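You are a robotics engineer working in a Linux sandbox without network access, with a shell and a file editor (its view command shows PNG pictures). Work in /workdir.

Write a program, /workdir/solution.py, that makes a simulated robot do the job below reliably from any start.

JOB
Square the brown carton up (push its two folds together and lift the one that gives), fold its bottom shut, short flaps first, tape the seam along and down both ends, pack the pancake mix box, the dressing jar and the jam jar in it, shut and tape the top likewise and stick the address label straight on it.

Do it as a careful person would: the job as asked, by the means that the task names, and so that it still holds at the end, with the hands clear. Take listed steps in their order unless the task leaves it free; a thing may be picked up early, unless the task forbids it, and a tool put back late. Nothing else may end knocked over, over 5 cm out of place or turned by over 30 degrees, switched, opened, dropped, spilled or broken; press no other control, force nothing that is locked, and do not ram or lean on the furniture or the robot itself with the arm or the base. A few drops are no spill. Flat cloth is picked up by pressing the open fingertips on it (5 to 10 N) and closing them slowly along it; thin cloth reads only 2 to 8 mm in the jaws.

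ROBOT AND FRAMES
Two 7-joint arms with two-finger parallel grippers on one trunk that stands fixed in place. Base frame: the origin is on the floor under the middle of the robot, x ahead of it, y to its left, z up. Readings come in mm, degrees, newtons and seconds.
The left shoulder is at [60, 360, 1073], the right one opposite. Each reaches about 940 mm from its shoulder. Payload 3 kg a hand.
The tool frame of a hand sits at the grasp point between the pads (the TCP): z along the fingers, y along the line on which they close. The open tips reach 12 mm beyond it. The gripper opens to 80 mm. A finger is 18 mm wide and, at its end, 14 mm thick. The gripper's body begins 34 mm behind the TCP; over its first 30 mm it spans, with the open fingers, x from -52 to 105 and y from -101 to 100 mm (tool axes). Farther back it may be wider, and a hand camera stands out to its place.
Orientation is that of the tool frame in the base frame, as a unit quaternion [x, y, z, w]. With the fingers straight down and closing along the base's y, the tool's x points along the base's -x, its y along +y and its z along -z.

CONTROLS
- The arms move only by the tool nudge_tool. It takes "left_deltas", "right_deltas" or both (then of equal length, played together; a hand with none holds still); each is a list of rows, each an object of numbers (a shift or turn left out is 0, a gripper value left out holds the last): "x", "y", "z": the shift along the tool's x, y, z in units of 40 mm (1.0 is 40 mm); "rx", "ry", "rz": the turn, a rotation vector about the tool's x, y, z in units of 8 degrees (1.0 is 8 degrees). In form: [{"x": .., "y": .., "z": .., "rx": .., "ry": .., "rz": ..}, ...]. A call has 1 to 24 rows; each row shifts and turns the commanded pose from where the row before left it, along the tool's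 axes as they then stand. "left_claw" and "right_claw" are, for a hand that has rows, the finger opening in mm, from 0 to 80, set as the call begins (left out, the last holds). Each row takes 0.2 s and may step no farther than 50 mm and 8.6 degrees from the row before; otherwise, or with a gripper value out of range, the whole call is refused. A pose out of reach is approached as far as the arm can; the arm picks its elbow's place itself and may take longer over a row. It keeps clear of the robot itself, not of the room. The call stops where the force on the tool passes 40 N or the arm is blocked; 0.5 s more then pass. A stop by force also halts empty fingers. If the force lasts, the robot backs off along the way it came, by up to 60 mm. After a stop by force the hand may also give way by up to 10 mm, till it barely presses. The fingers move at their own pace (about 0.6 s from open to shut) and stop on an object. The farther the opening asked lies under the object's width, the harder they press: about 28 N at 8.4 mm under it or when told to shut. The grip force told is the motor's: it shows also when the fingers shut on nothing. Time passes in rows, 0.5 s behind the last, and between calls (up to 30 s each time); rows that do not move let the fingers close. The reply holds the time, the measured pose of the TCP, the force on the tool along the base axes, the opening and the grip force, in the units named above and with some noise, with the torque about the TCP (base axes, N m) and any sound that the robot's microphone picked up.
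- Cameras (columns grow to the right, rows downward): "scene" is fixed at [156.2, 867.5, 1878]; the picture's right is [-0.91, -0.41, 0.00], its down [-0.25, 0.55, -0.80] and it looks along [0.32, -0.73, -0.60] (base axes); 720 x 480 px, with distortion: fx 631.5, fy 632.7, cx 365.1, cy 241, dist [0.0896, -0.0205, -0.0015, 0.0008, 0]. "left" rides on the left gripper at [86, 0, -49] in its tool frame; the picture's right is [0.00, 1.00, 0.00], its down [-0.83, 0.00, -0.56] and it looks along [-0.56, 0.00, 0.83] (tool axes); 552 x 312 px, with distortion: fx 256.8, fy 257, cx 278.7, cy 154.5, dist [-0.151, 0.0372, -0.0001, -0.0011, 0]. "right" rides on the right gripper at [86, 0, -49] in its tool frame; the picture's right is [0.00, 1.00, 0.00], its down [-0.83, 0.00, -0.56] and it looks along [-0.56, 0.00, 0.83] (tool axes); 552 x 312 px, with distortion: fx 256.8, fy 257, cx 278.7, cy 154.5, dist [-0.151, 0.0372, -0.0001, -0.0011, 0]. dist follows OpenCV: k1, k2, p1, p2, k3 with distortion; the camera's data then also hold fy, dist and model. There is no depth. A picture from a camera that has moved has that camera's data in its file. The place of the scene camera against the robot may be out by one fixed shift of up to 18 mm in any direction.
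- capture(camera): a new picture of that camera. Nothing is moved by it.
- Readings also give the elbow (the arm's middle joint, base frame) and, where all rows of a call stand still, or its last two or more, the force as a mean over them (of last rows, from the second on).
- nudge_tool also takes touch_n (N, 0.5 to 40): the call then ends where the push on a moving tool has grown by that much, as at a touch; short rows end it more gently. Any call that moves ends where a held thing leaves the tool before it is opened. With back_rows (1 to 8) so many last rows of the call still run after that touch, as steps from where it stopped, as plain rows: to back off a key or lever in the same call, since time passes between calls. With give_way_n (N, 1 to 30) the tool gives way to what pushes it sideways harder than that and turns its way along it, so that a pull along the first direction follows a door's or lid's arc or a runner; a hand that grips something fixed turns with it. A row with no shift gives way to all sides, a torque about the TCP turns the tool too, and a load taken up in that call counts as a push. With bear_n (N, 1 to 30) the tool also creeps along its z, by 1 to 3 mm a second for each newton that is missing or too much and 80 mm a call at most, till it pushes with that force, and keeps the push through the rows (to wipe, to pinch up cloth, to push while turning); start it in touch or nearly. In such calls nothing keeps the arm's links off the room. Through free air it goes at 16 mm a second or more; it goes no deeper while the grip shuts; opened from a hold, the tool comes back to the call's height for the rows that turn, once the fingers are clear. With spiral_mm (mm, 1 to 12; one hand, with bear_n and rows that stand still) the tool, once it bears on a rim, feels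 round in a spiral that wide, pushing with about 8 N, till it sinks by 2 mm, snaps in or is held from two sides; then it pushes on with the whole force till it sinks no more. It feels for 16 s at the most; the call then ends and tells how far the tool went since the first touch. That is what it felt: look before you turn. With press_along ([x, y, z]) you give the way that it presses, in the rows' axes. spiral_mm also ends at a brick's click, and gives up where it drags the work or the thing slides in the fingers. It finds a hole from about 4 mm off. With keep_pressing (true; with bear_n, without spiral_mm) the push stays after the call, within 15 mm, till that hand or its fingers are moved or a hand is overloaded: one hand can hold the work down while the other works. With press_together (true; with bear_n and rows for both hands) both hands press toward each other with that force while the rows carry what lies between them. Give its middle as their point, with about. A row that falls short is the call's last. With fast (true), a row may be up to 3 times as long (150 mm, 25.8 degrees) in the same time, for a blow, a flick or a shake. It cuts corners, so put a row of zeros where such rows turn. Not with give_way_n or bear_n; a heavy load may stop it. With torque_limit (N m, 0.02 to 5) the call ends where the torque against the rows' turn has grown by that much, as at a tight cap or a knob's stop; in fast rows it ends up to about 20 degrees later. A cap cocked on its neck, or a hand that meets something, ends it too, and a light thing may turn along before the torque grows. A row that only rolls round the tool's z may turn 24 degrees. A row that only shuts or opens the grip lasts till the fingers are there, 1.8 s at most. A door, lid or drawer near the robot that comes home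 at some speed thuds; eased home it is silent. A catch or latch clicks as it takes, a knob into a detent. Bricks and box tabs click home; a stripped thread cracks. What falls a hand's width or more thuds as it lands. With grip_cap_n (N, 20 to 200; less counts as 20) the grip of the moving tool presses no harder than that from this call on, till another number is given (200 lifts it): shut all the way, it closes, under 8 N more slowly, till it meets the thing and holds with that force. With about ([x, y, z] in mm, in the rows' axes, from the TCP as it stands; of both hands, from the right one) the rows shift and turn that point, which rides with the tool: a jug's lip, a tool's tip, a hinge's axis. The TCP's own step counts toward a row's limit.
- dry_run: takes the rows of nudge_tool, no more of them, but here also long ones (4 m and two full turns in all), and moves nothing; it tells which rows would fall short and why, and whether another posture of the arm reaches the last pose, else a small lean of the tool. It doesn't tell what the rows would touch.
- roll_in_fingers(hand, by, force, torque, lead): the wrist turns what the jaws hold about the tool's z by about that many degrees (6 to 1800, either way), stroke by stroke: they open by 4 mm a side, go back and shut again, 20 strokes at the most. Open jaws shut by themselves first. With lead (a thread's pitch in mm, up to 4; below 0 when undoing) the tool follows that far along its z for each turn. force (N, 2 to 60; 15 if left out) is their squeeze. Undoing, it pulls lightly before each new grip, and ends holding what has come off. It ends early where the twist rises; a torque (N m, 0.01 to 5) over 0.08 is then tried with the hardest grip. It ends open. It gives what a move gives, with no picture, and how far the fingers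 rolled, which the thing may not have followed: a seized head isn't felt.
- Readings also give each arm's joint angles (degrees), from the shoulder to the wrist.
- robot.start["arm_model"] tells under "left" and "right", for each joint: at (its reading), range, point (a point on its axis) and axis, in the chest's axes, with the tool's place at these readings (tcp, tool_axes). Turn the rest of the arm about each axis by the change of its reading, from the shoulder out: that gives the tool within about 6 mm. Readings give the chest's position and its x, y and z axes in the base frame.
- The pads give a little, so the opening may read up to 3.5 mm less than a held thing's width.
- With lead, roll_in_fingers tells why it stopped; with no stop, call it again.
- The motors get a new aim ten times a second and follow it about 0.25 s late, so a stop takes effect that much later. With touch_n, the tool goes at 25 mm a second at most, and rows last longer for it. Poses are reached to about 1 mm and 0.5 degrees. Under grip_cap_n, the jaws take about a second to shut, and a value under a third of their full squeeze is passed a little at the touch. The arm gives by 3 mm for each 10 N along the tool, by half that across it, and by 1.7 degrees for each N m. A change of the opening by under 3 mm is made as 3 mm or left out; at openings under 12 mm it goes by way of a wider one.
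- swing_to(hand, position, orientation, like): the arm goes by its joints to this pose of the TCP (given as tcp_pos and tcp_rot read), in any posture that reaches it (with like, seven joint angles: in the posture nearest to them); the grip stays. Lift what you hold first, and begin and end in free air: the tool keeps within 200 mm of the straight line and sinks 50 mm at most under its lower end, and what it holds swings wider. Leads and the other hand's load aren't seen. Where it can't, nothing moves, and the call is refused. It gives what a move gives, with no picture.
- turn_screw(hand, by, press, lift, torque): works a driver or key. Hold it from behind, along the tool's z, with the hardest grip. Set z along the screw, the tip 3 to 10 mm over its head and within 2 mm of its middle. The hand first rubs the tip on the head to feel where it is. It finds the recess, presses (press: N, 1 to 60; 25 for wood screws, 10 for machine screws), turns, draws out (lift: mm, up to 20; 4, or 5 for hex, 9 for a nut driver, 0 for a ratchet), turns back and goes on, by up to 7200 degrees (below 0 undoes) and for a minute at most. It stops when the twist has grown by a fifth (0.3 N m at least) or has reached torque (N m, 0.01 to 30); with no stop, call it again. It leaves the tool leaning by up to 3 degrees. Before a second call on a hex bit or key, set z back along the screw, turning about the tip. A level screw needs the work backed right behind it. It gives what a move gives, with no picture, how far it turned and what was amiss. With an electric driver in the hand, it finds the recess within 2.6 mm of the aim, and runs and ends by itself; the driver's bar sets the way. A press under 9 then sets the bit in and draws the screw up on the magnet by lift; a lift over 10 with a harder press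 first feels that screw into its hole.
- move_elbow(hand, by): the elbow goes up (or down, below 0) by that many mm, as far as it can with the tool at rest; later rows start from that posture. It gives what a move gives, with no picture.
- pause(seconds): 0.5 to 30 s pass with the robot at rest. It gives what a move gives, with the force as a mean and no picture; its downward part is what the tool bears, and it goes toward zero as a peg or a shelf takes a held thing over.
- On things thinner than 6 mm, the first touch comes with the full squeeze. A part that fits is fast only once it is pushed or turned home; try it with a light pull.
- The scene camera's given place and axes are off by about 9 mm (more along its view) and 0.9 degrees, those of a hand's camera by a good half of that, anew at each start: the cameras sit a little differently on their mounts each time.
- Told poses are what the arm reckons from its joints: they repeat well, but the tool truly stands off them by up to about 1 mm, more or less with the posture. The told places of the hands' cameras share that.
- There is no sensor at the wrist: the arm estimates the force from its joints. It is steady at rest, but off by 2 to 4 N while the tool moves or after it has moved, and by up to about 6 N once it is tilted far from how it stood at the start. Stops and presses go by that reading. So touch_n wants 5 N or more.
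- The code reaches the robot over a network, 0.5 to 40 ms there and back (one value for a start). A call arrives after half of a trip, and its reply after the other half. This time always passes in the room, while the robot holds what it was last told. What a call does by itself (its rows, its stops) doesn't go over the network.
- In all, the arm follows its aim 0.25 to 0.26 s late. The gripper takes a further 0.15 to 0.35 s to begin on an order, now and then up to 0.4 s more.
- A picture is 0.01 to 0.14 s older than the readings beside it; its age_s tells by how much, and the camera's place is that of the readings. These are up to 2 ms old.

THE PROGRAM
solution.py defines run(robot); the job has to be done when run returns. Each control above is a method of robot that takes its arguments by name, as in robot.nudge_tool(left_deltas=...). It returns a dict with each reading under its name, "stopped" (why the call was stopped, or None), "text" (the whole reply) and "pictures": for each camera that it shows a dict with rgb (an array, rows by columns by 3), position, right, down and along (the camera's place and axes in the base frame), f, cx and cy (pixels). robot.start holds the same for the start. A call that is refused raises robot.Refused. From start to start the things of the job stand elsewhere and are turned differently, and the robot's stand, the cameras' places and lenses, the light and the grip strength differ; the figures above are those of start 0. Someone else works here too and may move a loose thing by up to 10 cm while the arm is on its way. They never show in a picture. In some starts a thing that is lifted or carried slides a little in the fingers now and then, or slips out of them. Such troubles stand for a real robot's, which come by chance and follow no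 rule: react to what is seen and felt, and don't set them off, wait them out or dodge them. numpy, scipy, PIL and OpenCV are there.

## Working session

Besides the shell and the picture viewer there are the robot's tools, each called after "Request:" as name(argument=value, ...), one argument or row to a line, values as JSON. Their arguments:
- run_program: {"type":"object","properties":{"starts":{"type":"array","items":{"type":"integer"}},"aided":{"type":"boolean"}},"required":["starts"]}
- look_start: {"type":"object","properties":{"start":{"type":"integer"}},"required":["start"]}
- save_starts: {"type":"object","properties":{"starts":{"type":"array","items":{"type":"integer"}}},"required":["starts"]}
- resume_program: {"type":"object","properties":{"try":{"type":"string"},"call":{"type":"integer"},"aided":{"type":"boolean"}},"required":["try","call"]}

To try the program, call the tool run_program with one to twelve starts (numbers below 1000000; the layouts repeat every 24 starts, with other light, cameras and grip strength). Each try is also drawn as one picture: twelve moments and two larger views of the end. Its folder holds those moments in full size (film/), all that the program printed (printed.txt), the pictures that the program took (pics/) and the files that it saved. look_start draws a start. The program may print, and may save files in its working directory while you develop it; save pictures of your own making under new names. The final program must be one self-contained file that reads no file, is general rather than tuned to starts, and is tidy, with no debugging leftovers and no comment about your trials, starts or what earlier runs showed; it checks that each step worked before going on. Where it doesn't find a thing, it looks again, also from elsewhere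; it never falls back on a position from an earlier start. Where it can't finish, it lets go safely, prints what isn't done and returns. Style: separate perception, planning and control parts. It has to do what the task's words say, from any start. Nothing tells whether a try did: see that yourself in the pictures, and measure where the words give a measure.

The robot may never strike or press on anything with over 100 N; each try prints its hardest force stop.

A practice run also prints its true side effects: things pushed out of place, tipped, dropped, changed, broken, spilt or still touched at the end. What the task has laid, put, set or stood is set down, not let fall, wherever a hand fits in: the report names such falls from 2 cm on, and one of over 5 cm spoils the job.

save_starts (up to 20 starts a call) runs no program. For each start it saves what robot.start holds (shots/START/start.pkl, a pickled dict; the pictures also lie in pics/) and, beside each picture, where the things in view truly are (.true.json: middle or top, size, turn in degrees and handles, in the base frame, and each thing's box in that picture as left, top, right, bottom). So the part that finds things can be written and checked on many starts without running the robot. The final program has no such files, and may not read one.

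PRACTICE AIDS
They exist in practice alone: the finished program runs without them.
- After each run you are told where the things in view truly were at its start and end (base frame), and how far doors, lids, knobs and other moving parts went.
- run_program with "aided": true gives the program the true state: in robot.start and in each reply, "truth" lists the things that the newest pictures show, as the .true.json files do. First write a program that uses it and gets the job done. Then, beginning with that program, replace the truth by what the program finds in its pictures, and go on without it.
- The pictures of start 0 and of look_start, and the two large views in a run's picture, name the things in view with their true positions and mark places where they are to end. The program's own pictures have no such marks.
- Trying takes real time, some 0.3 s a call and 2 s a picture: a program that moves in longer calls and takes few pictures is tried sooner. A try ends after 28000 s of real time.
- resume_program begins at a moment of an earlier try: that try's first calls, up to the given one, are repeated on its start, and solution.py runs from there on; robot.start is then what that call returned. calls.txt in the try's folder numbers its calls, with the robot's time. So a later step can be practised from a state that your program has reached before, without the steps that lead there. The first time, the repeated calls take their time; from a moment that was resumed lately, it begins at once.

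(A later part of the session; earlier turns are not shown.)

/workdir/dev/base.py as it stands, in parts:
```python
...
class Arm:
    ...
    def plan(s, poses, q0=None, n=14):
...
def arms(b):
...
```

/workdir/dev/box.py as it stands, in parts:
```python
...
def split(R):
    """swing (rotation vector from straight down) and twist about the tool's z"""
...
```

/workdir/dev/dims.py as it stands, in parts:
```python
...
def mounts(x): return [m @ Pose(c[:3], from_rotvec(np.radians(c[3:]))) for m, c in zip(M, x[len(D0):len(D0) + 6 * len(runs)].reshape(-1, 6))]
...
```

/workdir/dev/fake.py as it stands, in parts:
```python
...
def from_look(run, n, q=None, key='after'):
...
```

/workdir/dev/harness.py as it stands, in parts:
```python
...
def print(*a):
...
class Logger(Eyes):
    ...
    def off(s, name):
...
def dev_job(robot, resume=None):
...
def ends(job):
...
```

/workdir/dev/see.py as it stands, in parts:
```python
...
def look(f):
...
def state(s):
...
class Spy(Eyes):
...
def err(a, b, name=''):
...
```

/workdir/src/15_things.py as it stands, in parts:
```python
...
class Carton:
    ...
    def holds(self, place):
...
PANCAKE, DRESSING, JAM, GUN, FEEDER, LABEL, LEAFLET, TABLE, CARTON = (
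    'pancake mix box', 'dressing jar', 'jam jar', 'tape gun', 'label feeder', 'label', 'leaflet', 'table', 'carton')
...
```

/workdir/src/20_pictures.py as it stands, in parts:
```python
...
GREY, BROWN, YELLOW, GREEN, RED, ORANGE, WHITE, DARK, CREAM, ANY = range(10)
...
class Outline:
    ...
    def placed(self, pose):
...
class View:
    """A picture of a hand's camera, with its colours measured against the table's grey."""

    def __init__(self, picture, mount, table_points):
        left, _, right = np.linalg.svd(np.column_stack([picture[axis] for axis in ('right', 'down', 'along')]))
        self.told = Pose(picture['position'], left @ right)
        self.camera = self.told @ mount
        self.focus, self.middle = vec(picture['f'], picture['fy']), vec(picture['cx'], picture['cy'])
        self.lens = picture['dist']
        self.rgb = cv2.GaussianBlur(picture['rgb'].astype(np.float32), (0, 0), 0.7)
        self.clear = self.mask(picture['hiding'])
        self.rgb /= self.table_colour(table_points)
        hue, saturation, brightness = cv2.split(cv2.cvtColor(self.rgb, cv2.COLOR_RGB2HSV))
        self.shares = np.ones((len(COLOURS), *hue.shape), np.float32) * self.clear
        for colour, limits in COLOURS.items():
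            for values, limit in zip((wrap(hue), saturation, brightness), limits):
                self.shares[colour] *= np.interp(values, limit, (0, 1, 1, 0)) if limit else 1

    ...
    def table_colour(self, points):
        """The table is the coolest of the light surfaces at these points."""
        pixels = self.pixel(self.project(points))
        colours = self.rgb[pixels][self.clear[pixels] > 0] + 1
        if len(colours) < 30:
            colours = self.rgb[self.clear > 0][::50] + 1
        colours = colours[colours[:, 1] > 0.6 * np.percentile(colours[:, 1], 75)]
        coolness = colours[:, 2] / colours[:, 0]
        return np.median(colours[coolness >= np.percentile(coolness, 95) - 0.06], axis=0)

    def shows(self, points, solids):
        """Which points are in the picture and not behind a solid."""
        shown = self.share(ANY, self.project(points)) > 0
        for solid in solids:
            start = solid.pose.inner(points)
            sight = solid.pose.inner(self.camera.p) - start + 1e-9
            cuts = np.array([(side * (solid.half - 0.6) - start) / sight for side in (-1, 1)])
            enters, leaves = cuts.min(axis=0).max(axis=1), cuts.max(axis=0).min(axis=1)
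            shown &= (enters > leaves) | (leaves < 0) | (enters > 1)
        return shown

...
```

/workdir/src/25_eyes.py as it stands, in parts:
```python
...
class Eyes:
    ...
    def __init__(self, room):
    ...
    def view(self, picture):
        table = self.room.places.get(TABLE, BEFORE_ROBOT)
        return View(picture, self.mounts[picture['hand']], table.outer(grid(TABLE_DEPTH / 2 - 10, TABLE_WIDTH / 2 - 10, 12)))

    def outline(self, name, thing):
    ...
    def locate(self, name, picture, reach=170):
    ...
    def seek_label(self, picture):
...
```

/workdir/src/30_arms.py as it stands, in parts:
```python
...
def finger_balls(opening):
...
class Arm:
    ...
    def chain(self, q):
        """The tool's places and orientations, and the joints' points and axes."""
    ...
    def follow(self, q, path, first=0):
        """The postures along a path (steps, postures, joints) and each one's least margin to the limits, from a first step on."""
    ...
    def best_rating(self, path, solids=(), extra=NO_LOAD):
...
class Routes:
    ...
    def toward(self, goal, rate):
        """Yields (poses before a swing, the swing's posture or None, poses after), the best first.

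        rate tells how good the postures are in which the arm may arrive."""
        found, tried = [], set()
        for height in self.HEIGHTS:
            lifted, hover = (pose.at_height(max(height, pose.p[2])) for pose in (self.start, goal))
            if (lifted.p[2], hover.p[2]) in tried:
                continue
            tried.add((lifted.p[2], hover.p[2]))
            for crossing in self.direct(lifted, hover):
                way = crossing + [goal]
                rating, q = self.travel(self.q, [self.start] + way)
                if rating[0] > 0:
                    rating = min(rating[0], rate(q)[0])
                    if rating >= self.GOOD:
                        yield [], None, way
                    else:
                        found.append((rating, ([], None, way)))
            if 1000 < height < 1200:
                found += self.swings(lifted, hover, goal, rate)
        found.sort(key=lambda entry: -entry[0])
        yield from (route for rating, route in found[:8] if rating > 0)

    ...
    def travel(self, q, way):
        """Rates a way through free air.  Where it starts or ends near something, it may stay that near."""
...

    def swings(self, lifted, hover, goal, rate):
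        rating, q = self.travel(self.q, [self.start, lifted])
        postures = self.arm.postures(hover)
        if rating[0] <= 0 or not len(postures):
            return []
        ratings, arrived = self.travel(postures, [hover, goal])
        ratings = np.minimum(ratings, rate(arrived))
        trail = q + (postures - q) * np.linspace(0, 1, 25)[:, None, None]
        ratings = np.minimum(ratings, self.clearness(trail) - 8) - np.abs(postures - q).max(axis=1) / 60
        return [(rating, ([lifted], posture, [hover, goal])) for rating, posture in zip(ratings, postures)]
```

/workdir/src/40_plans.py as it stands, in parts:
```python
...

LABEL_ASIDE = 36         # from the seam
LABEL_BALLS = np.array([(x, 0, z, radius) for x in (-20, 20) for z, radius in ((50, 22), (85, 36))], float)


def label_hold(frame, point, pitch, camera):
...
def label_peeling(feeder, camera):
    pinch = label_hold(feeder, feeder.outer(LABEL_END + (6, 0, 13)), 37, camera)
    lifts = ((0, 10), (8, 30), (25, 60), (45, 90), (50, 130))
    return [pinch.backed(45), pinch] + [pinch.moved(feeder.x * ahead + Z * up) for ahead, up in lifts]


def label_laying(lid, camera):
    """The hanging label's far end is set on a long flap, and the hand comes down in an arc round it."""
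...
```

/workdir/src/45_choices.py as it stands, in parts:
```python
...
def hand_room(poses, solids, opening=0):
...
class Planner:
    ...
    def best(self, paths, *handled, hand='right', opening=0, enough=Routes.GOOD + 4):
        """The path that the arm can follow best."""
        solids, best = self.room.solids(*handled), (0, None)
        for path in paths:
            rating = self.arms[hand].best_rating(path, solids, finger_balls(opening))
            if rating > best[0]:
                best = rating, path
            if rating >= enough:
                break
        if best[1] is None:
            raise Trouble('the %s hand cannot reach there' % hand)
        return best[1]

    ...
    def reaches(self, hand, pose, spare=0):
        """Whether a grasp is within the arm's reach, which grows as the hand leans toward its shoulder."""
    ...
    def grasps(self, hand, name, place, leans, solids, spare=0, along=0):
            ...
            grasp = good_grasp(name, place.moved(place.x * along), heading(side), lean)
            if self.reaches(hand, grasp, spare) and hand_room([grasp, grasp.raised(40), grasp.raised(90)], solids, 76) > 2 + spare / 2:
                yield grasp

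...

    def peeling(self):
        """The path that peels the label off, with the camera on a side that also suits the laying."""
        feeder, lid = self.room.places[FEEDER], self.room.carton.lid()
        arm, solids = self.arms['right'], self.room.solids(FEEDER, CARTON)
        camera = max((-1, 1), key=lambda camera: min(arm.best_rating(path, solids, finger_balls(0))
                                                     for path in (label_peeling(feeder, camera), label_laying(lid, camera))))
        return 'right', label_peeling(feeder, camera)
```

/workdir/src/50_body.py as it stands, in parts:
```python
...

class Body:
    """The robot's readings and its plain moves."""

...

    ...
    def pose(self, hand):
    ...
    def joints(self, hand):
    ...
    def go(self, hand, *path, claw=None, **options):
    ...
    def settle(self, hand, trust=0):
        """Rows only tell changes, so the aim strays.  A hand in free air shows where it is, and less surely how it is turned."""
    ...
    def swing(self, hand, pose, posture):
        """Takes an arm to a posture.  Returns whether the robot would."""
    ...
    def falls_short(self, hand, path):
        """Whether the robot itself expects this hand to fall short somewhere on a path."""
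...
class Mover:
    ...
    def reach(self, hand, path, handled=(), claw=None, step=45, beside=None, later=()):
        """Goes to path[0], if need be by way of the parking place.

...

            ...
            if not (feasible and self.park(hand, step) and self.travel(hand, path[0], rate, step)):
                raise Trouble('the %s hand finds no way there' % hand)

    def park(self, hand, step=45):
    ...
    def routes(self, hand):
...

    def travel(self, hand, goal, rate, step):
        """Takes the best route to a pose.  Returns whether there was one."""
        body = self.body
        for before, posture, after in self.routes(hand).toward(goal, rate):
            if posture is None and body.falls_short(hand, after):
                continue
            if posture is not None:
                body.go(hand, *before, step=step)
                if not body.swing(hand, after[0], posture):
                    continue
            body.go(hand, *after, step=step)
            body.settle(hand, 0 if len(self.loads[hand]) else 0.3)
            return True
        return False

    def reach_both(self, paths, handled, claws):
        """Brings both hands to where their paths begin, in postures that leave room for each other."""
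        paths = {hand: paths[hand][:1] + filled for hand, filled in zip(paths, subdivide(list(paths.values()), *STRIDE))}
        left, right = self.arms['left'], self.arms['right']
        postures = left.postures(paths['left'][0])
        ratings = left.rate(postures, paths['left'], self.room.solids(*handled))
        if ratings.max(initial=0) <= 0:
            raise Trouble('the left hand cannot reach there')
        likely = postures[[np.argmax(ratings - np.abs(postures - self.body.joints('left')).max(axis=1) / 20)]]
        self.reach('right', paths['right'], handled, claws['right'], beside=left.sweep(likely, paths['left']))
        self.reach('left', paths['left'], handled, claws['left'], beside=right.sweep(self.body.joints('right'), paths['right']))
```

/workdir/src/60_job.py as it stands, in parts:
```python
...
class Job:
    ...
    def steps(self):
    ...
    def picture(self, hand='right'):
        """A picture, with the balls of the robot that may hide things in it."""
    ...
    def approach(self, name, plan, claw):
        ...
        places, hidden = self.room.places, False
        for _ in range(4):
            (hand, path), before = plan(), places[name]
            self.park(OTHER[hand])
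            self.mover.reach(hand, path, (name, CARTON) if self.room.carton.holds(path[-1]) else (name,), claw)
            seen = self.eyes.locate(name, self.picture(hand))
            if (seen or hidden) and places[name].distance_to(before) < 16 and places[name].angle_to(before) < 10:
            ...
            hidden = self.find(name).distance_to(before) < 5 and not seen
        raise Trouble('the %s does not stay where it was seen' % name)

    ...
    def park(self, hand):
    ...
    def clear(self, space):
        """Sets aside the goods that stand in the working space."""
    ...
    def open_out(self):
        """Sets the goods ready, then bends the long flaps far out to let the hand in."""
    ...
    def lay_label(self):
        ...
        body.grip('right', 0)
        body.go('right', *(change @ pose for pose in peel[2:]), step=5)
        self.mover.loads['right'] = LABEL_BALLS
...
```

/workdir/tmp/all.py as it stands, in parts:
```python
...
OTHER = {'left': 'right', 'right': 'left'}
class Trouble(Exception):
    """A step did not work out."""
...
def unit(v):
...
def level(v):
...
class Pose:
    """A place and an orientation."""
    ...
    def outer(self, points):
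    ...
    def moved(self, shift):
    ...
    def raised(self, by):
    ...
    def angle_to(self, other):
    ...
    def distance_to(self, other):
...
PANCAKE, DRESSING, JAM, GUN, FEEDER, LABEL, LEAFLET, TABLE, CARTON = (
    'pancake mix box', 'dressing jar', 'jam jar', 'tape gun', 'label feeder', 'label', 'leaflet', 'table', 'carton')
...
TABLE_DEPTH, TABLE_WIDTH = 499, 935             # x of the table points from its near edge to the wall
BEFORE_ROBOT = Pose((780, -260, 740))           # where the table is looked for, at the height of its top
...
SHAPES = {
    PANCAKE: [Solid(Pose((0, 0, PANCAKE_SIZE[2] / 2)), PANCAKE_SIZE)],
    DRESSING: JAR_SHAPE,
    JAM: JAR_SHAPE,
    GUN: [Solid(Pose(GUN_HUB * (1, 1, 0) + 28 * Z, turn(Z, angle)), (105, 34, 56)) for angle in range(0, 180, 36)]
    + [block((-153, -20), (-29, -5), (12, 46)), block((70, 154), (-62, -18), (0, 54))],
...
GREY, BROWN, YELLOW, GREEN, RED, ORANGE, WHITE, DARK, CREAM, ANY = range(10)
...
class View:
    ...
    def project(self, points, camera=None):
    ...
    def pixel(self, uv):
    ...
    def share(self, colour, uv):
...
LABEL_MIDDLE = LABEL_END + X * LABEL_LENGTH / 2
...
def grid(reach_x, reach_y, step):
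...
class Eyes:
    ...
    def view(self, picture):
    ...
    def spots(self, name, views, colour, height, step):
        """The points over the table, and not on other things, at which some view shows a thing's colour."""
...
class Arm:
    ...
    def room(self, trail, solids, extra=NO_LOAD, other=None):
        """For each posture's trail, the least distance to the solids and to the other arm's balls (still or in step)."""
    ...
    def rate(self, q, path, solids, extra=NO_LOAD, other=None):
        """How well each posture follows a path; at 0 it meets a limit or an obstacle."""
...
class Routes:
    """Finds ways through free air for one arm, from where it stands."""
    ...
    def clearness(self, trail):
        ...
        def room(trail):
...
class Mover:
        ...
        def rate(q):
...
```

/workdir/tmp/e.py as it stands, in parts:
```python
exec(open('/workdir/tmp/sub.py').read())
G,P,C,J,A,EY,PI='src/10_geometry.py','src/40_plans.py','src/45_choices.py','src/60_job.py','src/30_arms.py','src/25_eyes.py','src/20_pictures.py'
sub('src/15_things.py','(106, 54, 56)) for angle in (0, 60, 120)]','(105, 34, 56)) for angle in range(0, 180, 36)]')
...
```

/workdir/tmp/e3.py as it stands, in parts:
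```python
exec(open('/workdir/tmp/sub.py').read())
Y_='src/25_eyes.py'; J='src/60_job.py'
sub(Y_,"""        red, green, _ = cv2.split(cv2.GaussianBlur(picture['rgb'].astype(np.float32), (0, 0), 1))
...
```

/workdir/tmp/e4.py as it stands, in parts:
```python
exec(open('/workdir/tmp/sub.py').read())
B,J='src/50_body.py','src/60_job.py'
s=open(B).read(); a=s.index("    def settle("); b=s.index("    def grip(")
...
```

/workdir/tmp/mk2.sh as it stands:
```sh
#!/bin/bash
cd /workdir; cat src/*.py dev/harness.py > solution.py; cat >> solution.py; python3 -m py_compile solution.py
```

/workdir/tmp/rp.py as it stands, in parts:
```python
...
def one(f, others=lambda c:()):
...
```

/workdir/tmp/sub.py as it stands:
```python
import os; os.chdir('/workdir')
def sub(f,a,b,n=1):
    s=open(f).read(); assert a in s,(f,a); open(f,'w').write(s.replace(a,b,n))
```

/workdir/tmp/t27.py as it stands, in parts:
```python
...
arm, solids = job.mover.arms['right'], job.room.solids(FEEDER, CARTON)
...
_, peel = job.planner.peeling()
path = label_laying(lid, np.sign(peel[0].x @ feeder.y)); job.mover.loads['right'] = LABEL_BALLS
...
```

View /workdir/tmp/m.png

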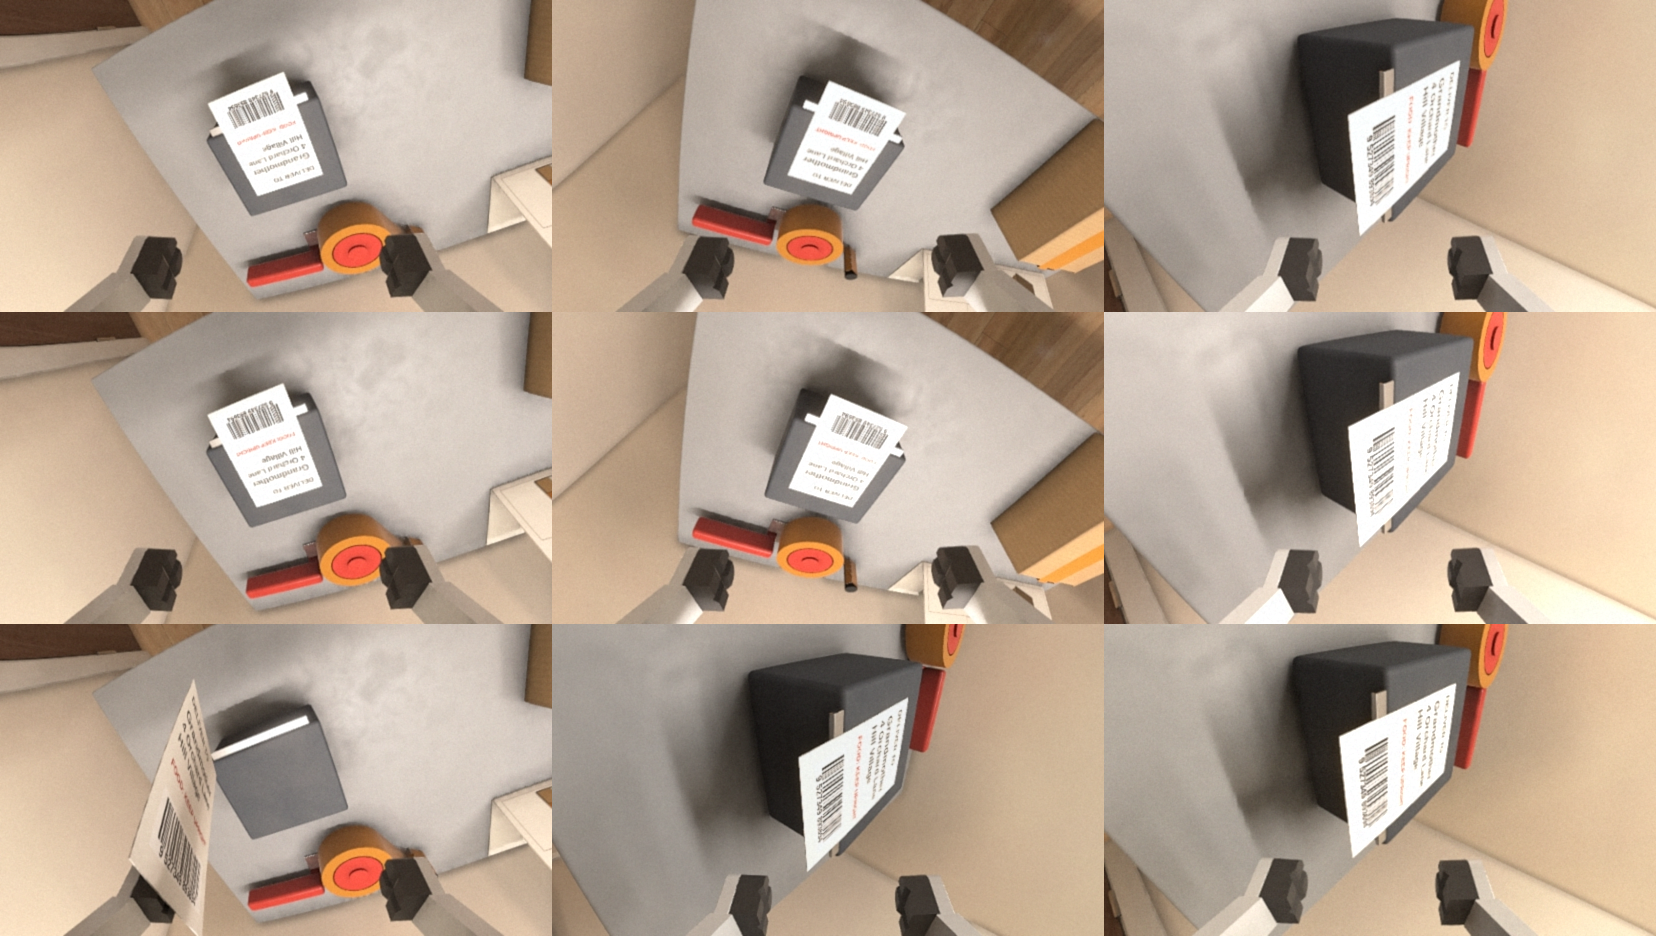

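```bash
cd /workdir; cat > tmp/t1.py <<'E'
exec(open('/workdir/dev/see.py').read())
for f in ('runs/085_start33/look067.pkl','runs/085_start33/look068.pkl','runs/085_start33/look069.pkl','runs/085_start33/look072.pkl'):
    d=look(f); e=Spy(state(d['prior'])); e.mounts['right']=Pose(*d['mount']); v=e.view(d['views'][0]); P=e.room.places[FEEDER]
    pts=P.outer(LABEL_MIDDLE+grid(40,25,10)); uv=v.project(pts); px=v.pixel(uv)
    hsv=cv2.cvtColor(v.rgb, cv2.COLOR_RGB2HSV)[px]
    print(f[-7:-4],'raw',np.median(d['views'][0]['rgb'][px],axis=0),'rel',np.round(np.median(v.rgb[px],axis=0),2).tolist(),'hsv',np.round(np.median(hsv,axis=0),2).tolist(),'white',v.share(WHITE,uv).mean().round(2), len(e.spots(FEEDER,[v],WHITE,pts[0,2],6)))
E
python3 tmp/t1.py; sed -n 60,122p src/15_things.py
```

```text
067 raw [250. 245. 239.] rel [0.9900000095367432, 0.9700000286102295, 0.949999988079071] hsv [45.61000061035156, 0.019999999552965164, 0.9900000095367432] white 0.0 0
068 raw [250. 243. 238.] rel [1.1699999570846558, 1.2000000476837158, 1.2300000190734863] hsv [209.82000732421875, 0.05999999865889549, 1.2300000190734863] white 0.62 285
069 raw [248. 237. 232.] rel [0.9599999785423279, 0.9300000071525574, 0.9100000262260437] hsv [32.290000915527344, 0.03999999910593033, 0.9599999785423279] white 0.0 0
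072 raw [253. 253. 251.] rel [0.9900000095367432, 0.9900000095367432, 0.9800000190734863] hsv [41.54999923706055, 0.009999999776482582, 0.9900000095367432] white 0.0 0
        angle = (self.upper if end > 0 else self.lower)[k] if angle is None else angle
        hinge = SHORT_HINGE if k % 2 else LONG_HINGE
        return self.wall(k) @ Pose((0, 0, end * hinge), turn(Y, 90 - 90 * end) @ turn(X, angle))

    def holds(self, place):
        return self.lower == SHUT and (np.abs(self.pose.inner(place.p)[:2]) < (LENGTH / 2, WIDTH / 2)).all()

    def solids(self):
        plates = []
        for k in range(4):
            half, hinge = (WIDTH / 2, SHORT_HINGE) if k % 2 else (LENGTH / 2, LONG_HINGE)
            plates.append(block((-half, half), (-CARD / 2, CARD / 2), (-hinge, hinge)).placed(self.wall(k)))
            plates += [block((2 - half, half - 2), (-CARD / 2, CARD / 2), (0, FLAP)).placed(self.flap(k, end=end))
                       for end in (1, -1)]
        return plates


# The other things have their frame on the table under their middle.
PANCAKE, DRESSING, JAM, GUN, FEEDER, LABEL, LEAFLET, TABLE, CARTON = (
    'pancake mix box', 'dressing jar', 'jam jar', 'tape gun', 'label feeder', 'label', 'leaflet', 'table', 'carton')
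GOODS = (PANCAKE, DRESSING, JAM)
PANCAKE_SIZE, JAR_RADIUS, JAR_HEIGHT = (105, 54, 42), 25, 65
GUN_HUB, GUN_ROLLER, GUN_GRIP = vec(37.5, 12.5, 53), vec(141.5, -49, 27), vec(-32, -17, 29)
ROLLER_RADIUS, HANDLE_WIDTH, KNOB_WIDTH, TAPE_WIDTH = 12.5, 22, 27.5, 48
FEEDER_HEIGHT, LABEL_LENGTH, LABEL_WIDTH = 75, 114, 76
LABEL_END = vec(-83, 0, FEEDER_HEIGHT)          # the middle of the label's free end, in the feeder's frame
TABLE_DEPTH, TABLE_WIDTH = 499, 935             # x of the table points from its near edge to the wall
BEFORE_ROBOT = Pose((780, -260, 740))           # where the table is looked for, at the height of its top
JAR_SHAPE = [Solid(Pose((0, 0, JAR_HEIGHT / 2), turn(Z, angle)), (2 * JAR_RADIUS, 26, JAR_HEIGHT)) for angle in (0, 60, 120)]
SHAPES = {
    PANCAKE: [Solid(Pose((0, 0, PANCAKE_SIZE[2] / 2)), PANCAKE_SIZE)],
    DRESSING: JAR_SHAPE,
    JAM: JAR_SHAPE,
    GUN: [Solid(Pose(GUN_HUB * (1, 1, 0) + 28 * Z, turn(Z, angle)), (105, 34, 56)) for angle in range(0, 180, 36)]
    + [block((-153, -20), (-29, -5), (12, 46)), block((70, 154), (-62, -18), (0, 54))],
    FEEDER: [block((-59, 59), (-60, 60), (0, FEEDER_HEIGHT)), block((-84, 0), (-38, 38), (FEEDER_HEIGHT - 3, FEEDER_HEIGHT + 3))],
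    LEAFLET: [Solid(Pose((-14, 0, 145), turn(Y, 19.5)), (14, 420, 310)), block((-68, 68), (-210, 210), (0, 25))],
    TABLE: [block((-TABLE_DEPTH / 2, TABLE_DEPTH / 2), (-TABLE_WIDTH / 2, TABLE_WIDTH / 2), (-60, 0), support=True),
            block((TABLE_DEPTH / 2, 900), (-2000, 2000), (-740, 1500))],
}


class Room:
    """What is known to stand where."""

    def __init__(self):
        self.places = {}
        self.carton = None

    @contextlib.contextmanager
    def without(self, names):
        """The room as it would be without these things."""
        hidden = {name: self.places.pop(name) for name in names}
        try:
            yield
        finally:
            self.places.update(hidden)

    def solids(self, *but):
        found = [solid.placed(pose) for name, pose in self.places.items() if name not in but for solid in SHAPES[name]]
        return found + (self.carton.solids() if self.carton and CARTON not in but else [])
```

```bash
cd /workdir; cat > tmp/e1.py <<'E'
exec(open('/workdir/tmp/sub.py').read())
f='src/20_pictures.py'
sub(f,"def __init__(self, picture, mount, table_points):","def __init__(self, picture, mount, table_points, covering=()):")
sub(f,"self.rgb /= self.table_colour(table_points)","self.rgb /= self.table_colour(table_points[self.shows(table_points, covering)])")
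sub(f,'''        """The table is the coolest of the light surfaces at these points."""
        pixels = self.pixel(self.project(points))
        colours = self.rgb[pixels][self.clear[pixels] > 0] + 1
''','''        """The table is the coolest of the light surfaces at these points, but for glaring ones."""
        colours = self.rgb[self.pixel(self.project(points))] + 1
        glaring = colours.max(axis=1, initial=0) > 240
        colours = colours[~glaring] if 2 * glaring.sum() < len(colours) else colours
''')
sub(f,"shown = self.share(ANY, self.project(points)) > 0","shown = self.clear[self.pixel(self.project(points))] > 0")
f='src/25_eyes.py'
sub(f,'''        table = self.room.places.get(TABLE, BEFORE_ROBOT)
        return View(picture, self.mounts[picture['hand']], table.outer(grid(TABLE_DEPTH / 2 - 10, TABLE_WIDTH / 2 - 10, 12)))
''','''        """The white label on its feeder is not to be taken for the table."""
        places = self.room.places
        points = places.get(TABLE, BEFORE_ROBOT).outer(grid(TABLE_DEPTH / 2 - 10, TABLE_WIDTH / 2 - 10, 12))
        return View(picture, self.mounts[picture['hand']], points, [solid.placed(places[FEEDER]) for solid in SHAPES[FEEDER] if FEEDER in places])
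''')
E
python3 tmp/e1.py; python3 tmp/t1.py
cat > tmp/t2.py <<'E'
exec(open('/workdir/dev/see.py').read())
import re
for run in sys.argv[1:]:
    log={int(l.split()[0]):l for l in open(run+'/log.txt') if re.match(r' +\d+ t\d+',l)}; out=[]; n=0
    for f in sorted(glob.glob(run+'/look*.pkl')):
        d=look(f); k=int(f[-7:-4])
        if d['kind'] not in ('locate','label') or (run.endswith('33') and k>73): continue
        e=Spy(state(d['prior'])); e.log=[]; e.mounts['right']=Pose(*d['mount']); was='MISS' not in log[k]; n+=1
        if d['kind']=='label':
            P=e.seek_label(d['views'][0]); out.append('L%s'%(e.log if P else 'MISS')); continue
        ok=e.locate(d['name'],d['views'][0]); P=e.room.places[d['name']]; A=Pose(*d['after']['places'][d['name']])
        if ok!=was or not ok or P.distance_to(A)>1.5: out.append('%d %s %d>%d %s %s'%(k,d['name'][:3],was,ok,e.log,err(P,A,d['name'])))
    print(run[-11:],n,*out,sep=' | ')
E
export OMP_NUM_THREADS=1; (python3 tmp/t2.py runs/085_start{24,26,29,32,33,34} > tmp/o1 2>&1 &  python3 tmp/t2.py runs/085_start{35,41,45,46} runs/083_start{5,7,16} > tmp/o2 2>&1; wait); cat tmp/o1 tmp/o2 | cut -c1-600
```

```text
067 raw [250. 245. 239.] rel [1.2300000190734863, 1.2599999904632568, 1.2899999618530273] hsv [207.75, 0.09000000357627869, 1.2899999618530273] white 0.67 343
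068 raw [250. 243. 238.] rel [1.25, 1.2899999618530273, 1.3300000429153442] hsv [208.08999633789062, 0.07999999821186066, 1.3300000429153442] white 0.69 414
069 raw [248. 237. 232.] rel [1.350000023841858, 1.3899999856948853, 1.440000057220459] hsv [209.83999633789062, 0.07000000029802322, 1.440000057220459] white 0.79 272
072 raw [253. 253. 251.] rel [1.2599999904632568, 1.3300000429153442, 1.3899999856948853] hsv [208.08999633789062, 0.10000000149011612, 1.3899999856948853] white 0.86 273
085_start24 | 39 | 68 lab 0>1 ['labe 42/42'] (0.9 -0.5 0.3) | 70 lab 0>1 ['labe 42/42'] (0.1 0.3 -0.1) | 71 lab 0>1 ['labe 42/42'] (-0.1 0.1 -0.1) | 73 lab 0>1 ['labe 42/42'] (0.9 2.0 0.1)
085_start26 | 43 | 81 lab 0>1 ['labe 42/42'] (0.8 -0.7 -0.0) | 83 lab 0>1 ['labe 42/42'] (0.3 -0.6 -0.2) | L['labe 39/42']
085_start29 | 37 | L['labe 39/42']
085_start32 | 34 | 63 lab 0>1 ['labe 42/42'] (-0.1 -0.5 0.1) | 65 lab 0>1 ['labe 42/42'] (0.6 -0.4 0.1) | L['labe 34/42']
085_start33 | 39 | 67 lab 0>1 ['labe 42/42'] (0.4 -0.4 0.1) | 69 lab 0>1 ['labe 42/42'] (0.8 0.1 -0.1) | 70 lab 0>1 ['labe 42/42'] (0.3 0.1 -0.1) | 72 lab 0>1 ['labe 42/42'] (0.8 0.5 -0.2)
085_start34 | 38 | 66 lab 0>1 ['labe 41/42'] (1.3 -0.2 0.1) | 68 lab 0>1 ['labe 42/42'] (-0.9 -0.2 0.2) | 69 lab 0>1 ['labe 38/42'] (0.3 0.6 0.1) | 71 lab 0>1 ['labe 42/42'] (-0.6 -0.5 0.2) | L['labe 34/42']
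085_start35 | 32 | 62 lab 0>1 ['labe 42/42'] (0.8 0.0 -0.2) | 64 lab 0>1 ['labe 42/42'] (0.1 0.6 -0.0) | L['labe 36/42']
085_start41 | 38 | 69 lab 0>1 ['labe 42/42'] (-0.6 -1.1 0.2) | 71 lab 0>1 ['labe 41/42'] (-0.5 1.3 -0.0) | L['labe 39/42']
085_start45 | 39 | 66 lab 0>1 ['labe 40/42'] (0.8 -0.7 -0.0) | 68 lab 0>1 ['labe 41/42'] (-1.0 -1.1 0.1) | 70 lab 0>1 ['labe 41/42'] (-1.5 -1.1 0.3) | L['labe 36/42']
085_start46 | 38 | 67 lab 0>1 ['labe 42/42'] (1.6 -0.7 0.1) | 69 lab 0>1 ['labe 41/42'] (-0.7 -0.3 0.1) | 70 lab 0>1 ['labe 35/42'] (0.2 0.1 -0.1) | 72 lab 0>1 ['labe 42/42'] (-0.5 0.1 0.2) | L['labe 34/42']
/083_start5 | 39 | 71 lab 0>1 ['labe 42/42'] (0.8 -0.7 0.2) | 73 lab 0>1 ['labe 42/42'] (0.7 -0.8 -0.2) | 75 lab 0>1 ['labe 42/42'] (0.3 -0.9 -0.2) | L['labe 35/42']
/083_start7 | 38 | 69 lab 0>1 ['labe 42/42'] (0.4 -0.6 0.0) | 71 lab 0>1 ['labe 42/42'] (0.1 0.5 -0.2) | 72 lab 0>1 ['labe 42/42'] (0.2 0.3 -0.1) | 74 lab 0>1 ['labe 42/42'] (-0.0 0.6 -0.2) | L['labe 41/42']
083_start16 | 42 | 76 lab 0>1 ['labe 40/42'] (0.9 0.7 -0.1) | 78 lab 0>1 ['labe 41/42'] (0.6 0.6 -0.1) | L['labe 34/42']
```

```bash
cd /workdir; cat > tmp/e1.py <<'E'
exec(open('/workdir/tmp/sub.py').read())
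f='src/30_arms.py'
sub(f,'''        found, tried = [], set()
        for height in self.HEIGHTS:''','''        found, tried, ends = [], set(), None
        for height in self.HEIGHTS:''')
sub(f,'''                found += self.swings(lifted, hover, goal, rate)
''','''                ends = self.arm.postures(goal) if ends is None else ends
                found += self.swings(lifted, hover, goal, ends, rate)
''')
sub(f,'''    def swings(self, lifted, hover, goal, rate):
        rating, q = self.travel(self.q, [self.start, lifted])
        postures = self.arm.postures(hover)
''','''    def swings(self, lifted, hover, goal, ends, rate):
        """Rated routes by way of the postures that lie above those in ends."""
        rating, q = self.travel(self.q, [self.start, lifted])
        postures = self.arm.postures(hover)
        if len(ends):
            trail, margin = self.arm.follow(ends, [goal, hover])
            postures = np.vstack([postures, trail[-1][margin > 2]])
''')
E
python3 tmp/e1.py; time OMP_NUM_THREADS=1 python3 tmp/t27.py 2>&1 | cut -c1-200 | tail -70
```

```text
{'left': array([[-26., -46.,  40., 146.,  28.,  74.,  -4.]]), 'right': array([[ 62.,  24., -28., 100.,  12.,  65.,  -8.]])} {'left': 37.9, 'right': 79.7}
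  no way right [ 430. -520. 1100.] -> [608.  49. 867.] other gap 99.84535717307173
   q [   9.   83.   80.   52.  -79.  115. -180.] arm 100 margin 9 j2 at 3/14 ['dressing jar 11 step 3 ball 14', 'jam jar 3 step 3 ball 34']
   q [  13.   71.   57.   54.  -56.  105. -184.] arm 92 margin 8 j7 at 12/14 ['dressing jar 11 step 3 ball 14', 'jam jar 3 step 3 ball 34']
   q [  18.   66.   43.   55.  -44.  100. -187.] arm 83 margin 5 j7 at 12/14 ['dressing jar 11 step 3 ball 14', 'jam jar 3 step 3 ball 34']
   q [  13.   71.   57.   54.  -56.  105. -184.] arm 92 margin 24 j4 at 1/2 []
   q [  18.   66.   43.   55.  -44.  100. -187.] arm 83 margin 22 j7 at 1/2 []
   q [  26.   61.   26.   56.  -30.   95. -191.] arm 72 margin 18 j7 at 0/2 []
  from [[ 27. -38. -43. 140. -26.  71.  -1.]]
   q [ 27. -38. -43. 140. -26.  71.  -1.] arm 36 margin -40 j7 at 29/40 ['pancake mix box -17 step 39 ball 32', 'dressing jar 11 step 29 ball 14', 'jam jar 3 step 29 ball 34']
   q [ 27. -38. -43. 140. -26.  71.  -1.] arm 24 margin -19 j7 at 45/47 ['pancake mix box -17 step 46 ball 32', 'dressing jar 11 step 36 ball 14', 'jam jar 3 step 36 ball 34']
   q [ 27. -38. -43. 140. -26.  71.  -1.] arm 46 margin -44 j7 at 28/39 ['pancake mix box -17 step 38 ball 32', 'dressing jar 11 step 28 ball 14', 'jam jar 3 step 28 ball 34']
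   q [ 27. -38. -43. 140. -26.  71.  -1.] arm 20 margin -24 j7 at 45/47 ['pancake mix box -17 step 46 ball 32', 'dressing jar 11 step 36 ball 14', 'jam jar 3 step 36 ball 34']
   q [ 27. -38. -43. 140. -26.  71.  -1.] arm 31 margin -37 j7 at 31/42 ['pancake mix box -17 step 41 ball 32', 'dressing jar 11 step 31 ball 14', 'jam jar 3 step 31 ball 34']
   q [ 27. -38. -43. 140. -26.  71.  -1.] arm 21 margin -22 j7 at 47/49 ['pancake mix box -17 step 48 ball 32', 'dressing jar 11 step 38 ball 14', 'jam jar 3 step 38 ball 34']
   q [ 27. -38. -43. 140. -26.  71.  -1.] arm 30 margin -37 j7 at 28/39 ['pancake mix box -17 step 38 ball 32', 'dressing jar 11 step 28 ball 14', 'jam jar 3 step 28 ball 34']
   q [ 27. -38. -43. 140. -26.  71.  -1.] arm 28 margin -16 j7 at 45/47 ['pancake mix box -17 step 46 ball 32', 'dressing jar 11 step 36 ball 14', 'jam jar 3 step 36 ball 34']
   q [ 27. -38. -43. 140. -26.  71.  -1.] arm 42 margin -43 j7 at 32/43 ['pancake mix box -17 step 42 ball 32', 'dressing jar 11 step 32 ball 14', 'jam jar 3 step 32 ball 34']
   q [ 27. -38. -43. 140. -26.  71.  -1.] arm 213 margin -99 j4 at 10/24 []
T the right hand finds no way there
{'left': array([[ 38., -36., -15., 147., -10.,  68.,  29.]]), 'right': array([[-129.,   24.,  124.,  127.,  140.,  -16.,  -69.]])} {'left': 40.0, 'right': 0.3} [ 562. -489. 1119.]
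-1 [np.float64(26.493979496909052), np.float64(26.7)]
1 [np.float64(26.7), np.float64(26.7)]
ok
real	0m7.404s
user	0m7.085s
sys	0m0.255s
```

```bash
cd /workdir; cat > tmp/t3.py <<'E'
import sys
exec(open('/workdir/dev/fake.py').read().split("if __name__")[0])
_sw = Routes.swings
def sw(self, lifted, hover, goal, ends, rate):
    out = _sw(self, lifted, hover, goal, ends, rate)
    if abs(goal.p[1]-49)<3:
        print('hover', hover.p, len(ends), len(out))
        for r,(b,posture,a) in sorted(out,key=lambda e:-e[0])[:4]:
            P=posture[None]; r1,arr=self.travel(P,[hover,goal]); _,q=self.travel(self.q,[self.start,lifted]); trail = q + (P - q) * np.linspace(0, 1, 25)[:, None, None]
            print('  ', round(r,1), posture, r1, rate(arr), self.clearness(trail), self.arm.room(trail,[],self.extra,self.other), self.arm.room(trail,self.solids,self.extra))
    return out
Routes.swings = sw
r, job = from_look('085_start27', 40)
try: job.open_out(); print('ok', r.moves)
except Trouble as e: print('T', e)
E
OMP_NUM_THREADS=1 python3 tmp/t3.py | cut -c1-170
```

```text
hover [ 608.   49. 1040.] 9 0
hover [ 608.   49. 1120.] 9 0
hover [ 608.   49. 1040.] 9 0
hover [ 608.   49. 1120.] 9 0
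  no way right [ 430. -520. 1100.] -> [608.  49. 867.] other gap 99.84535717307173
   q [   9.   83.   80.   52.  -79.  115. -180.] arm 100 margin 9 j2 at 3/14 ['dressing jar 11 step 3 ball 14', 'jam jar 3 step 3 ball 34']
   q [  13.   71.   57.   54.  -56.  105. -184.] arm 92 margin 8 j7 at 12/14 ['dressing jar 11 step 3 ball 14', 'jam jar 3 step 3 ball 34']
   q [  18.   66.   43.   55.  -44.  100. -187.] arm 83 margin 5 j7 at 12/14 ['dressing jar 11 step 3 ball 14', 'jam jar 3 step 3 ball 34']
   q [  13.   71.   57.   54.  -56.  105. -184.] arm 92 margin 24 j4 at 1/2 []
   q [  18.   66.   43.   55.  -44.  100. -187.] arm 83 margin 22 j7 at 1/2 []
   q [  26.   61.   26.   56.  -30.   95. -191.] arm 72 margin 18 j7 at 0/2 []
T the right hand finds no way there
```

```bash
cd /workdir; cat > tmp/e1.py <<'E'
exec(open('/workdir/tmp/sub.py').read())
f='src/30_arms.py'
sub(f,"found, tried, ends = [], set(), None","found, tried = [], set()")
sub(f,'''                ends = self.arm.postures(goal) if ends is None else ends
                found += self.swings(lifted, hover, goal, ends, rate)
''','''                found += self.swings(lifted, hover, goal, rate)
''')
s=open(f).read(); a=s.index('    def swings(')
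s=s[:a]+'''    def swings(self, lifted, hover, goal, rate):
        """Rated swings to the pose above the goal or, if that is too far out, to one nearer the shoulder."""
        rating, q = self.travel(self.q, [self.start, lifted])
        inward, found = unit(level(self.arm.shoulder - hover.p)), []
        for above in (hover, hover.moved(110 * inward)) if rating[0] > 0 else ():
            postures = self.arm.postures(above)
            if len(postures) and all(rating <= 0 for rating, _ in found):
                ratings, arrived = self.travel(postures, [above, goal])
                trail = q + (postures - q) * np.linspace(0, 1, 25)[:, None, None]
                ratings = np.min([ratings, rate(arrived), self.clearness(trail) - 8], axis=0) - np.abs(postures - q).max(axis=1) / 60
                found += [(rating, ([lifted], posture, [above, goal])) for rating, posture in zip(ratings, postures)]
        return found


'''
open(f,'w').write(s)
f='src/50_body.py'
sub(f,'''class Body:''','''class NoWay(Trouble):
    """A hand finds no way through free air."""


class Body:''')
sub(f,'''                raise Trouble('the %s hand finds no way there' % hand)
''','''                self.room.barred += path[:1] * (len(path) > 1)
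                raise NoWay('the %s hand finds no way there' % hand)
''')
s=open(f).read(); a=s.index('    def travel('); b=s.index('    def reach_both')
s=s[:a]+'''    def travel(self, hand, goal, rate, step):
        """Takes the best route to a pose.  Returns whether there was one."""
        body, refused = self.body, []
        for before, posture, after in self.routes(hand).toward(goal, rate):
            if posture is not None:
                body.go(hand, *before, step=step)
                if body.swing(hand, after[0], posture):
                    break
                refused.append((before, posture, after))
            elif not body.falls_short(hand, after):
                break
        else:
            if not refused:
                return False
            before, posture, after = refused[0]
            body.go(hand, *before, step=step)
            if not (self.swing_toward(hand, posture) and body.swing(hand, after[0], posture)):
                return False
        body.go(hand, *after, step=step)
        body.settle(hand, 0 if len(self.loads[hand]) else 0.3)
        return True

    def swing_toward(self, hand, posture):
        """Does most of a swing that the robot will not do at once, in short stages.  Returns whether it would."""
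        start = self.body.joints(hand)[0]
        stages = start + np.outer((0.2, 0.4, 0.6, 0.8), posture - start)
        return all(self.body.swing(hand, Pose(p, R), q) for q, p, R in zip(stages, *self.arms[hand].chain(stages)[:2]))

'''+s[b:]
open(f,'w').write(s)
f='src/15_things.py'
sub(f,'''        self.carton = None

    @contextlib''','''        self.carton = None
        self.barred = []            # poses to which a hand has found no way

    def bars(self, pose):
        return any(pose.distance_to(other) + pose.angle_to(other) < 12 for other in self.barred)

    @contextlib''')
f='src/45_choices.py'
sub(f,'''            rating = self.arms[hand].best_rating(path, solids, finger_balls(opening))
''','''            rating = min(self.arms[hand].best_rating(path, solids, finger_balls(opening)), 0.1 if self.room.bars(path[0]) else 99)
''')
sub(f,'''            if self.reaches(hand, grasp, spare) and hand_room([grasp, grasp.raised(40), grasp.raised(90)], solids, 76) > 2 + spare / 2:
''','''            if (self.reaches(hand, grasp, spare) and not self.room.bars(grasp.raised(90))
                    and hand_room([grasp, grasp.raised(40), grasp.raised(90)], solids, 76) > 2 + spare / 2):
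''')
s=open(f).read(); a=s.index('    def peeling(')
s=s[:a]+'''    def peeling(self):
        """The path that peels the label off.  If one posture of the arm will do for both, it goes on to the laying."""
        feeder, lid = self.room.places[FEEDER], self.room.carton.lid()
        try:
            return 'right', self.best((label_peeling(feeder, camera) + label_laying(lid, camera) for camera in (-1, 1)), FEEDER, CARTON, enough=99)
        except Trouble:
            return 'right', self.best((label_peeling(feeder, camera) for camera in (-1, 1)), FEEDER, enough=99)


'''
open(f,'w').write(s)
f='src/60_job.py'
sub(f,'''        for _ in range(4):
            (hand, path), before = plan(), places[name]
            self.park(OTHER[hand])
            self.mover.reach(hand, path, (name, CARTON) if self.room.carton.holds(path[-1]) else (name,), claw)
''','''        for _ in range(5):
            (hand, path), before = plan(), places[name]
            self.park(OTHER[hand])
            try:
                self.mover.reach(hand, path, (name, CARTON) if self.room.carton.holds(path[-1]) else (name,), claw)
            except NoWay:
                continue
''')
sub(f,"raise Trouble('the %s does not stay where it was seen' % name)","raise Trouble('no hand gets to the %s' % name)")
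sub(f,"for pose in peel[2:]), step=5)","for pose in peel[2:PEELING_POSES]), step=5)")
f='src/40_plans.py'
sub(f,'''LABEL_ASIDE = 36         # from the seam
''','''LABEL_ASIDE = 36         # from the seam
LABEL_LIFTS = ((0, 10), (8, 30), (25, 60), (45, 90), (50, 130))          # of its free end: ahead and up
PEELING_POSES = 2 + len(LABEL_LIFTS)
''')
sub(f,'''    lifts = ((0, 10), (8, 30), (25, 60), (45, 90), (50, 130))
''','')
sub(f,"for ahead, up in lifts]","for ahead, up in LABEL_LIFTS]")
E
python3 tmp/e1.py; tail -c 200 src/45_choices.py | cat -A | tail -4; time OMP_NUM_THREADS=1 python3 tmp/t27.py 2>&1 | cut -c1-200 | tail -30
```

```text
        except Trouble:$
            return 'right', self.best((label_peeling(feeder, camera) for camera in (-1, 1)), FEEDER, enough=99)$
$
$
{'left': array([[-26., -46.,  40., 146.,  28.,  74.,  -4.]]), 'right': array([[ 62.,  24., -28., 100.,  12.,  65.,  -8.]])} {'left': 37.9, 'right': 79.7}
ok ['p', 'd']
{'left': array([[ 38., -36., -15., 147., -10.,  68.,  29.]]), 'right': array([[-129.,   24.,  124.,  127.,  140.,  -16.,  -69.]])} {'left': 40.0, 'right': 0.3} [ 562. -489. 1119.]
-1 [np.float64(26.493979496909052), np.float64(26.7)]
1 [np.float64(26.7), np.float64(26.7)]
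ok
real	0m7.857s
user	0m7.730s
sys	0m0.091s
```

```bash
cd /workdir; export OMP_NUM_THREADS=1; (python3 dev/fake.py 3 9 -q > tmp/o1 2>&1 & python3 dev/fake.py 2 14 -q > tmp/o2 2>&1; wait); cat tmp/o1 tmp/o2 | cut -c1-200
```

```text
3:6 open_out  t 718 n346 cpu 14 swings 3 gap  47 (28, 4) (2, 7) (29, 'jam j') (5, 'jam j') 
3:7 pack      t 833 n410 cpu  8 swings 1 gap  20 (29, 4) (6, 4) (383, 'panca') (4, 'dress') 
3 end 1290 623 p d G9/9(205,8,l41,0s) G8/9(205,-8,l32,0s) G2/2(27,-8,l32,0s) j p d p* d* j* G9/9(205,8,l41,0s) G9/9(205,-8,l32,0s)
9 end 1225 580 j p G8/8(177,0,l32,0s) G8/8(177,-0,l32,0s) d j p* d* j* G8/8(177,0,l32,0s) G8/8(177,-0,l32,0s)
2:0 survey    t  25 n 16 cpu  2 swings 0 gap 155 (27, 4) (8, 4) (416, 'table') (116, 'leafl') 
2 end 1198 569 d j G8/8(152,0,l41,0s) G8/8(152,-0,l41,0s) p p* d* j* G8/8(152,0,l41,0s) G8/8(152,0,l41,0s)
14 end 1177 551 d G8/8(177,0,l32,0s) G8/8(177,0,l32,0s) d p* d* j* G8/8(177,0,l32,0s) G8/8(177,-0,l32,0s)
```

```bash
cd /workdir; mkdir -p tmp/snap/src089; cp src/*.py tmp/snap/src089/
tmp/mk2.sh <<'E'
def run(robot):
    job = dev_job(robot); steps(job)
E
export OMP_NUM_THREADS=1; nohup python3 dev/fake.py 0 1 5 7 8 10 11 12 15 16 17 18 19 20 21 22 23 -q > tmp/fake089.txt 2>&1 &
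sleep 1
```

```text
(no output)
```

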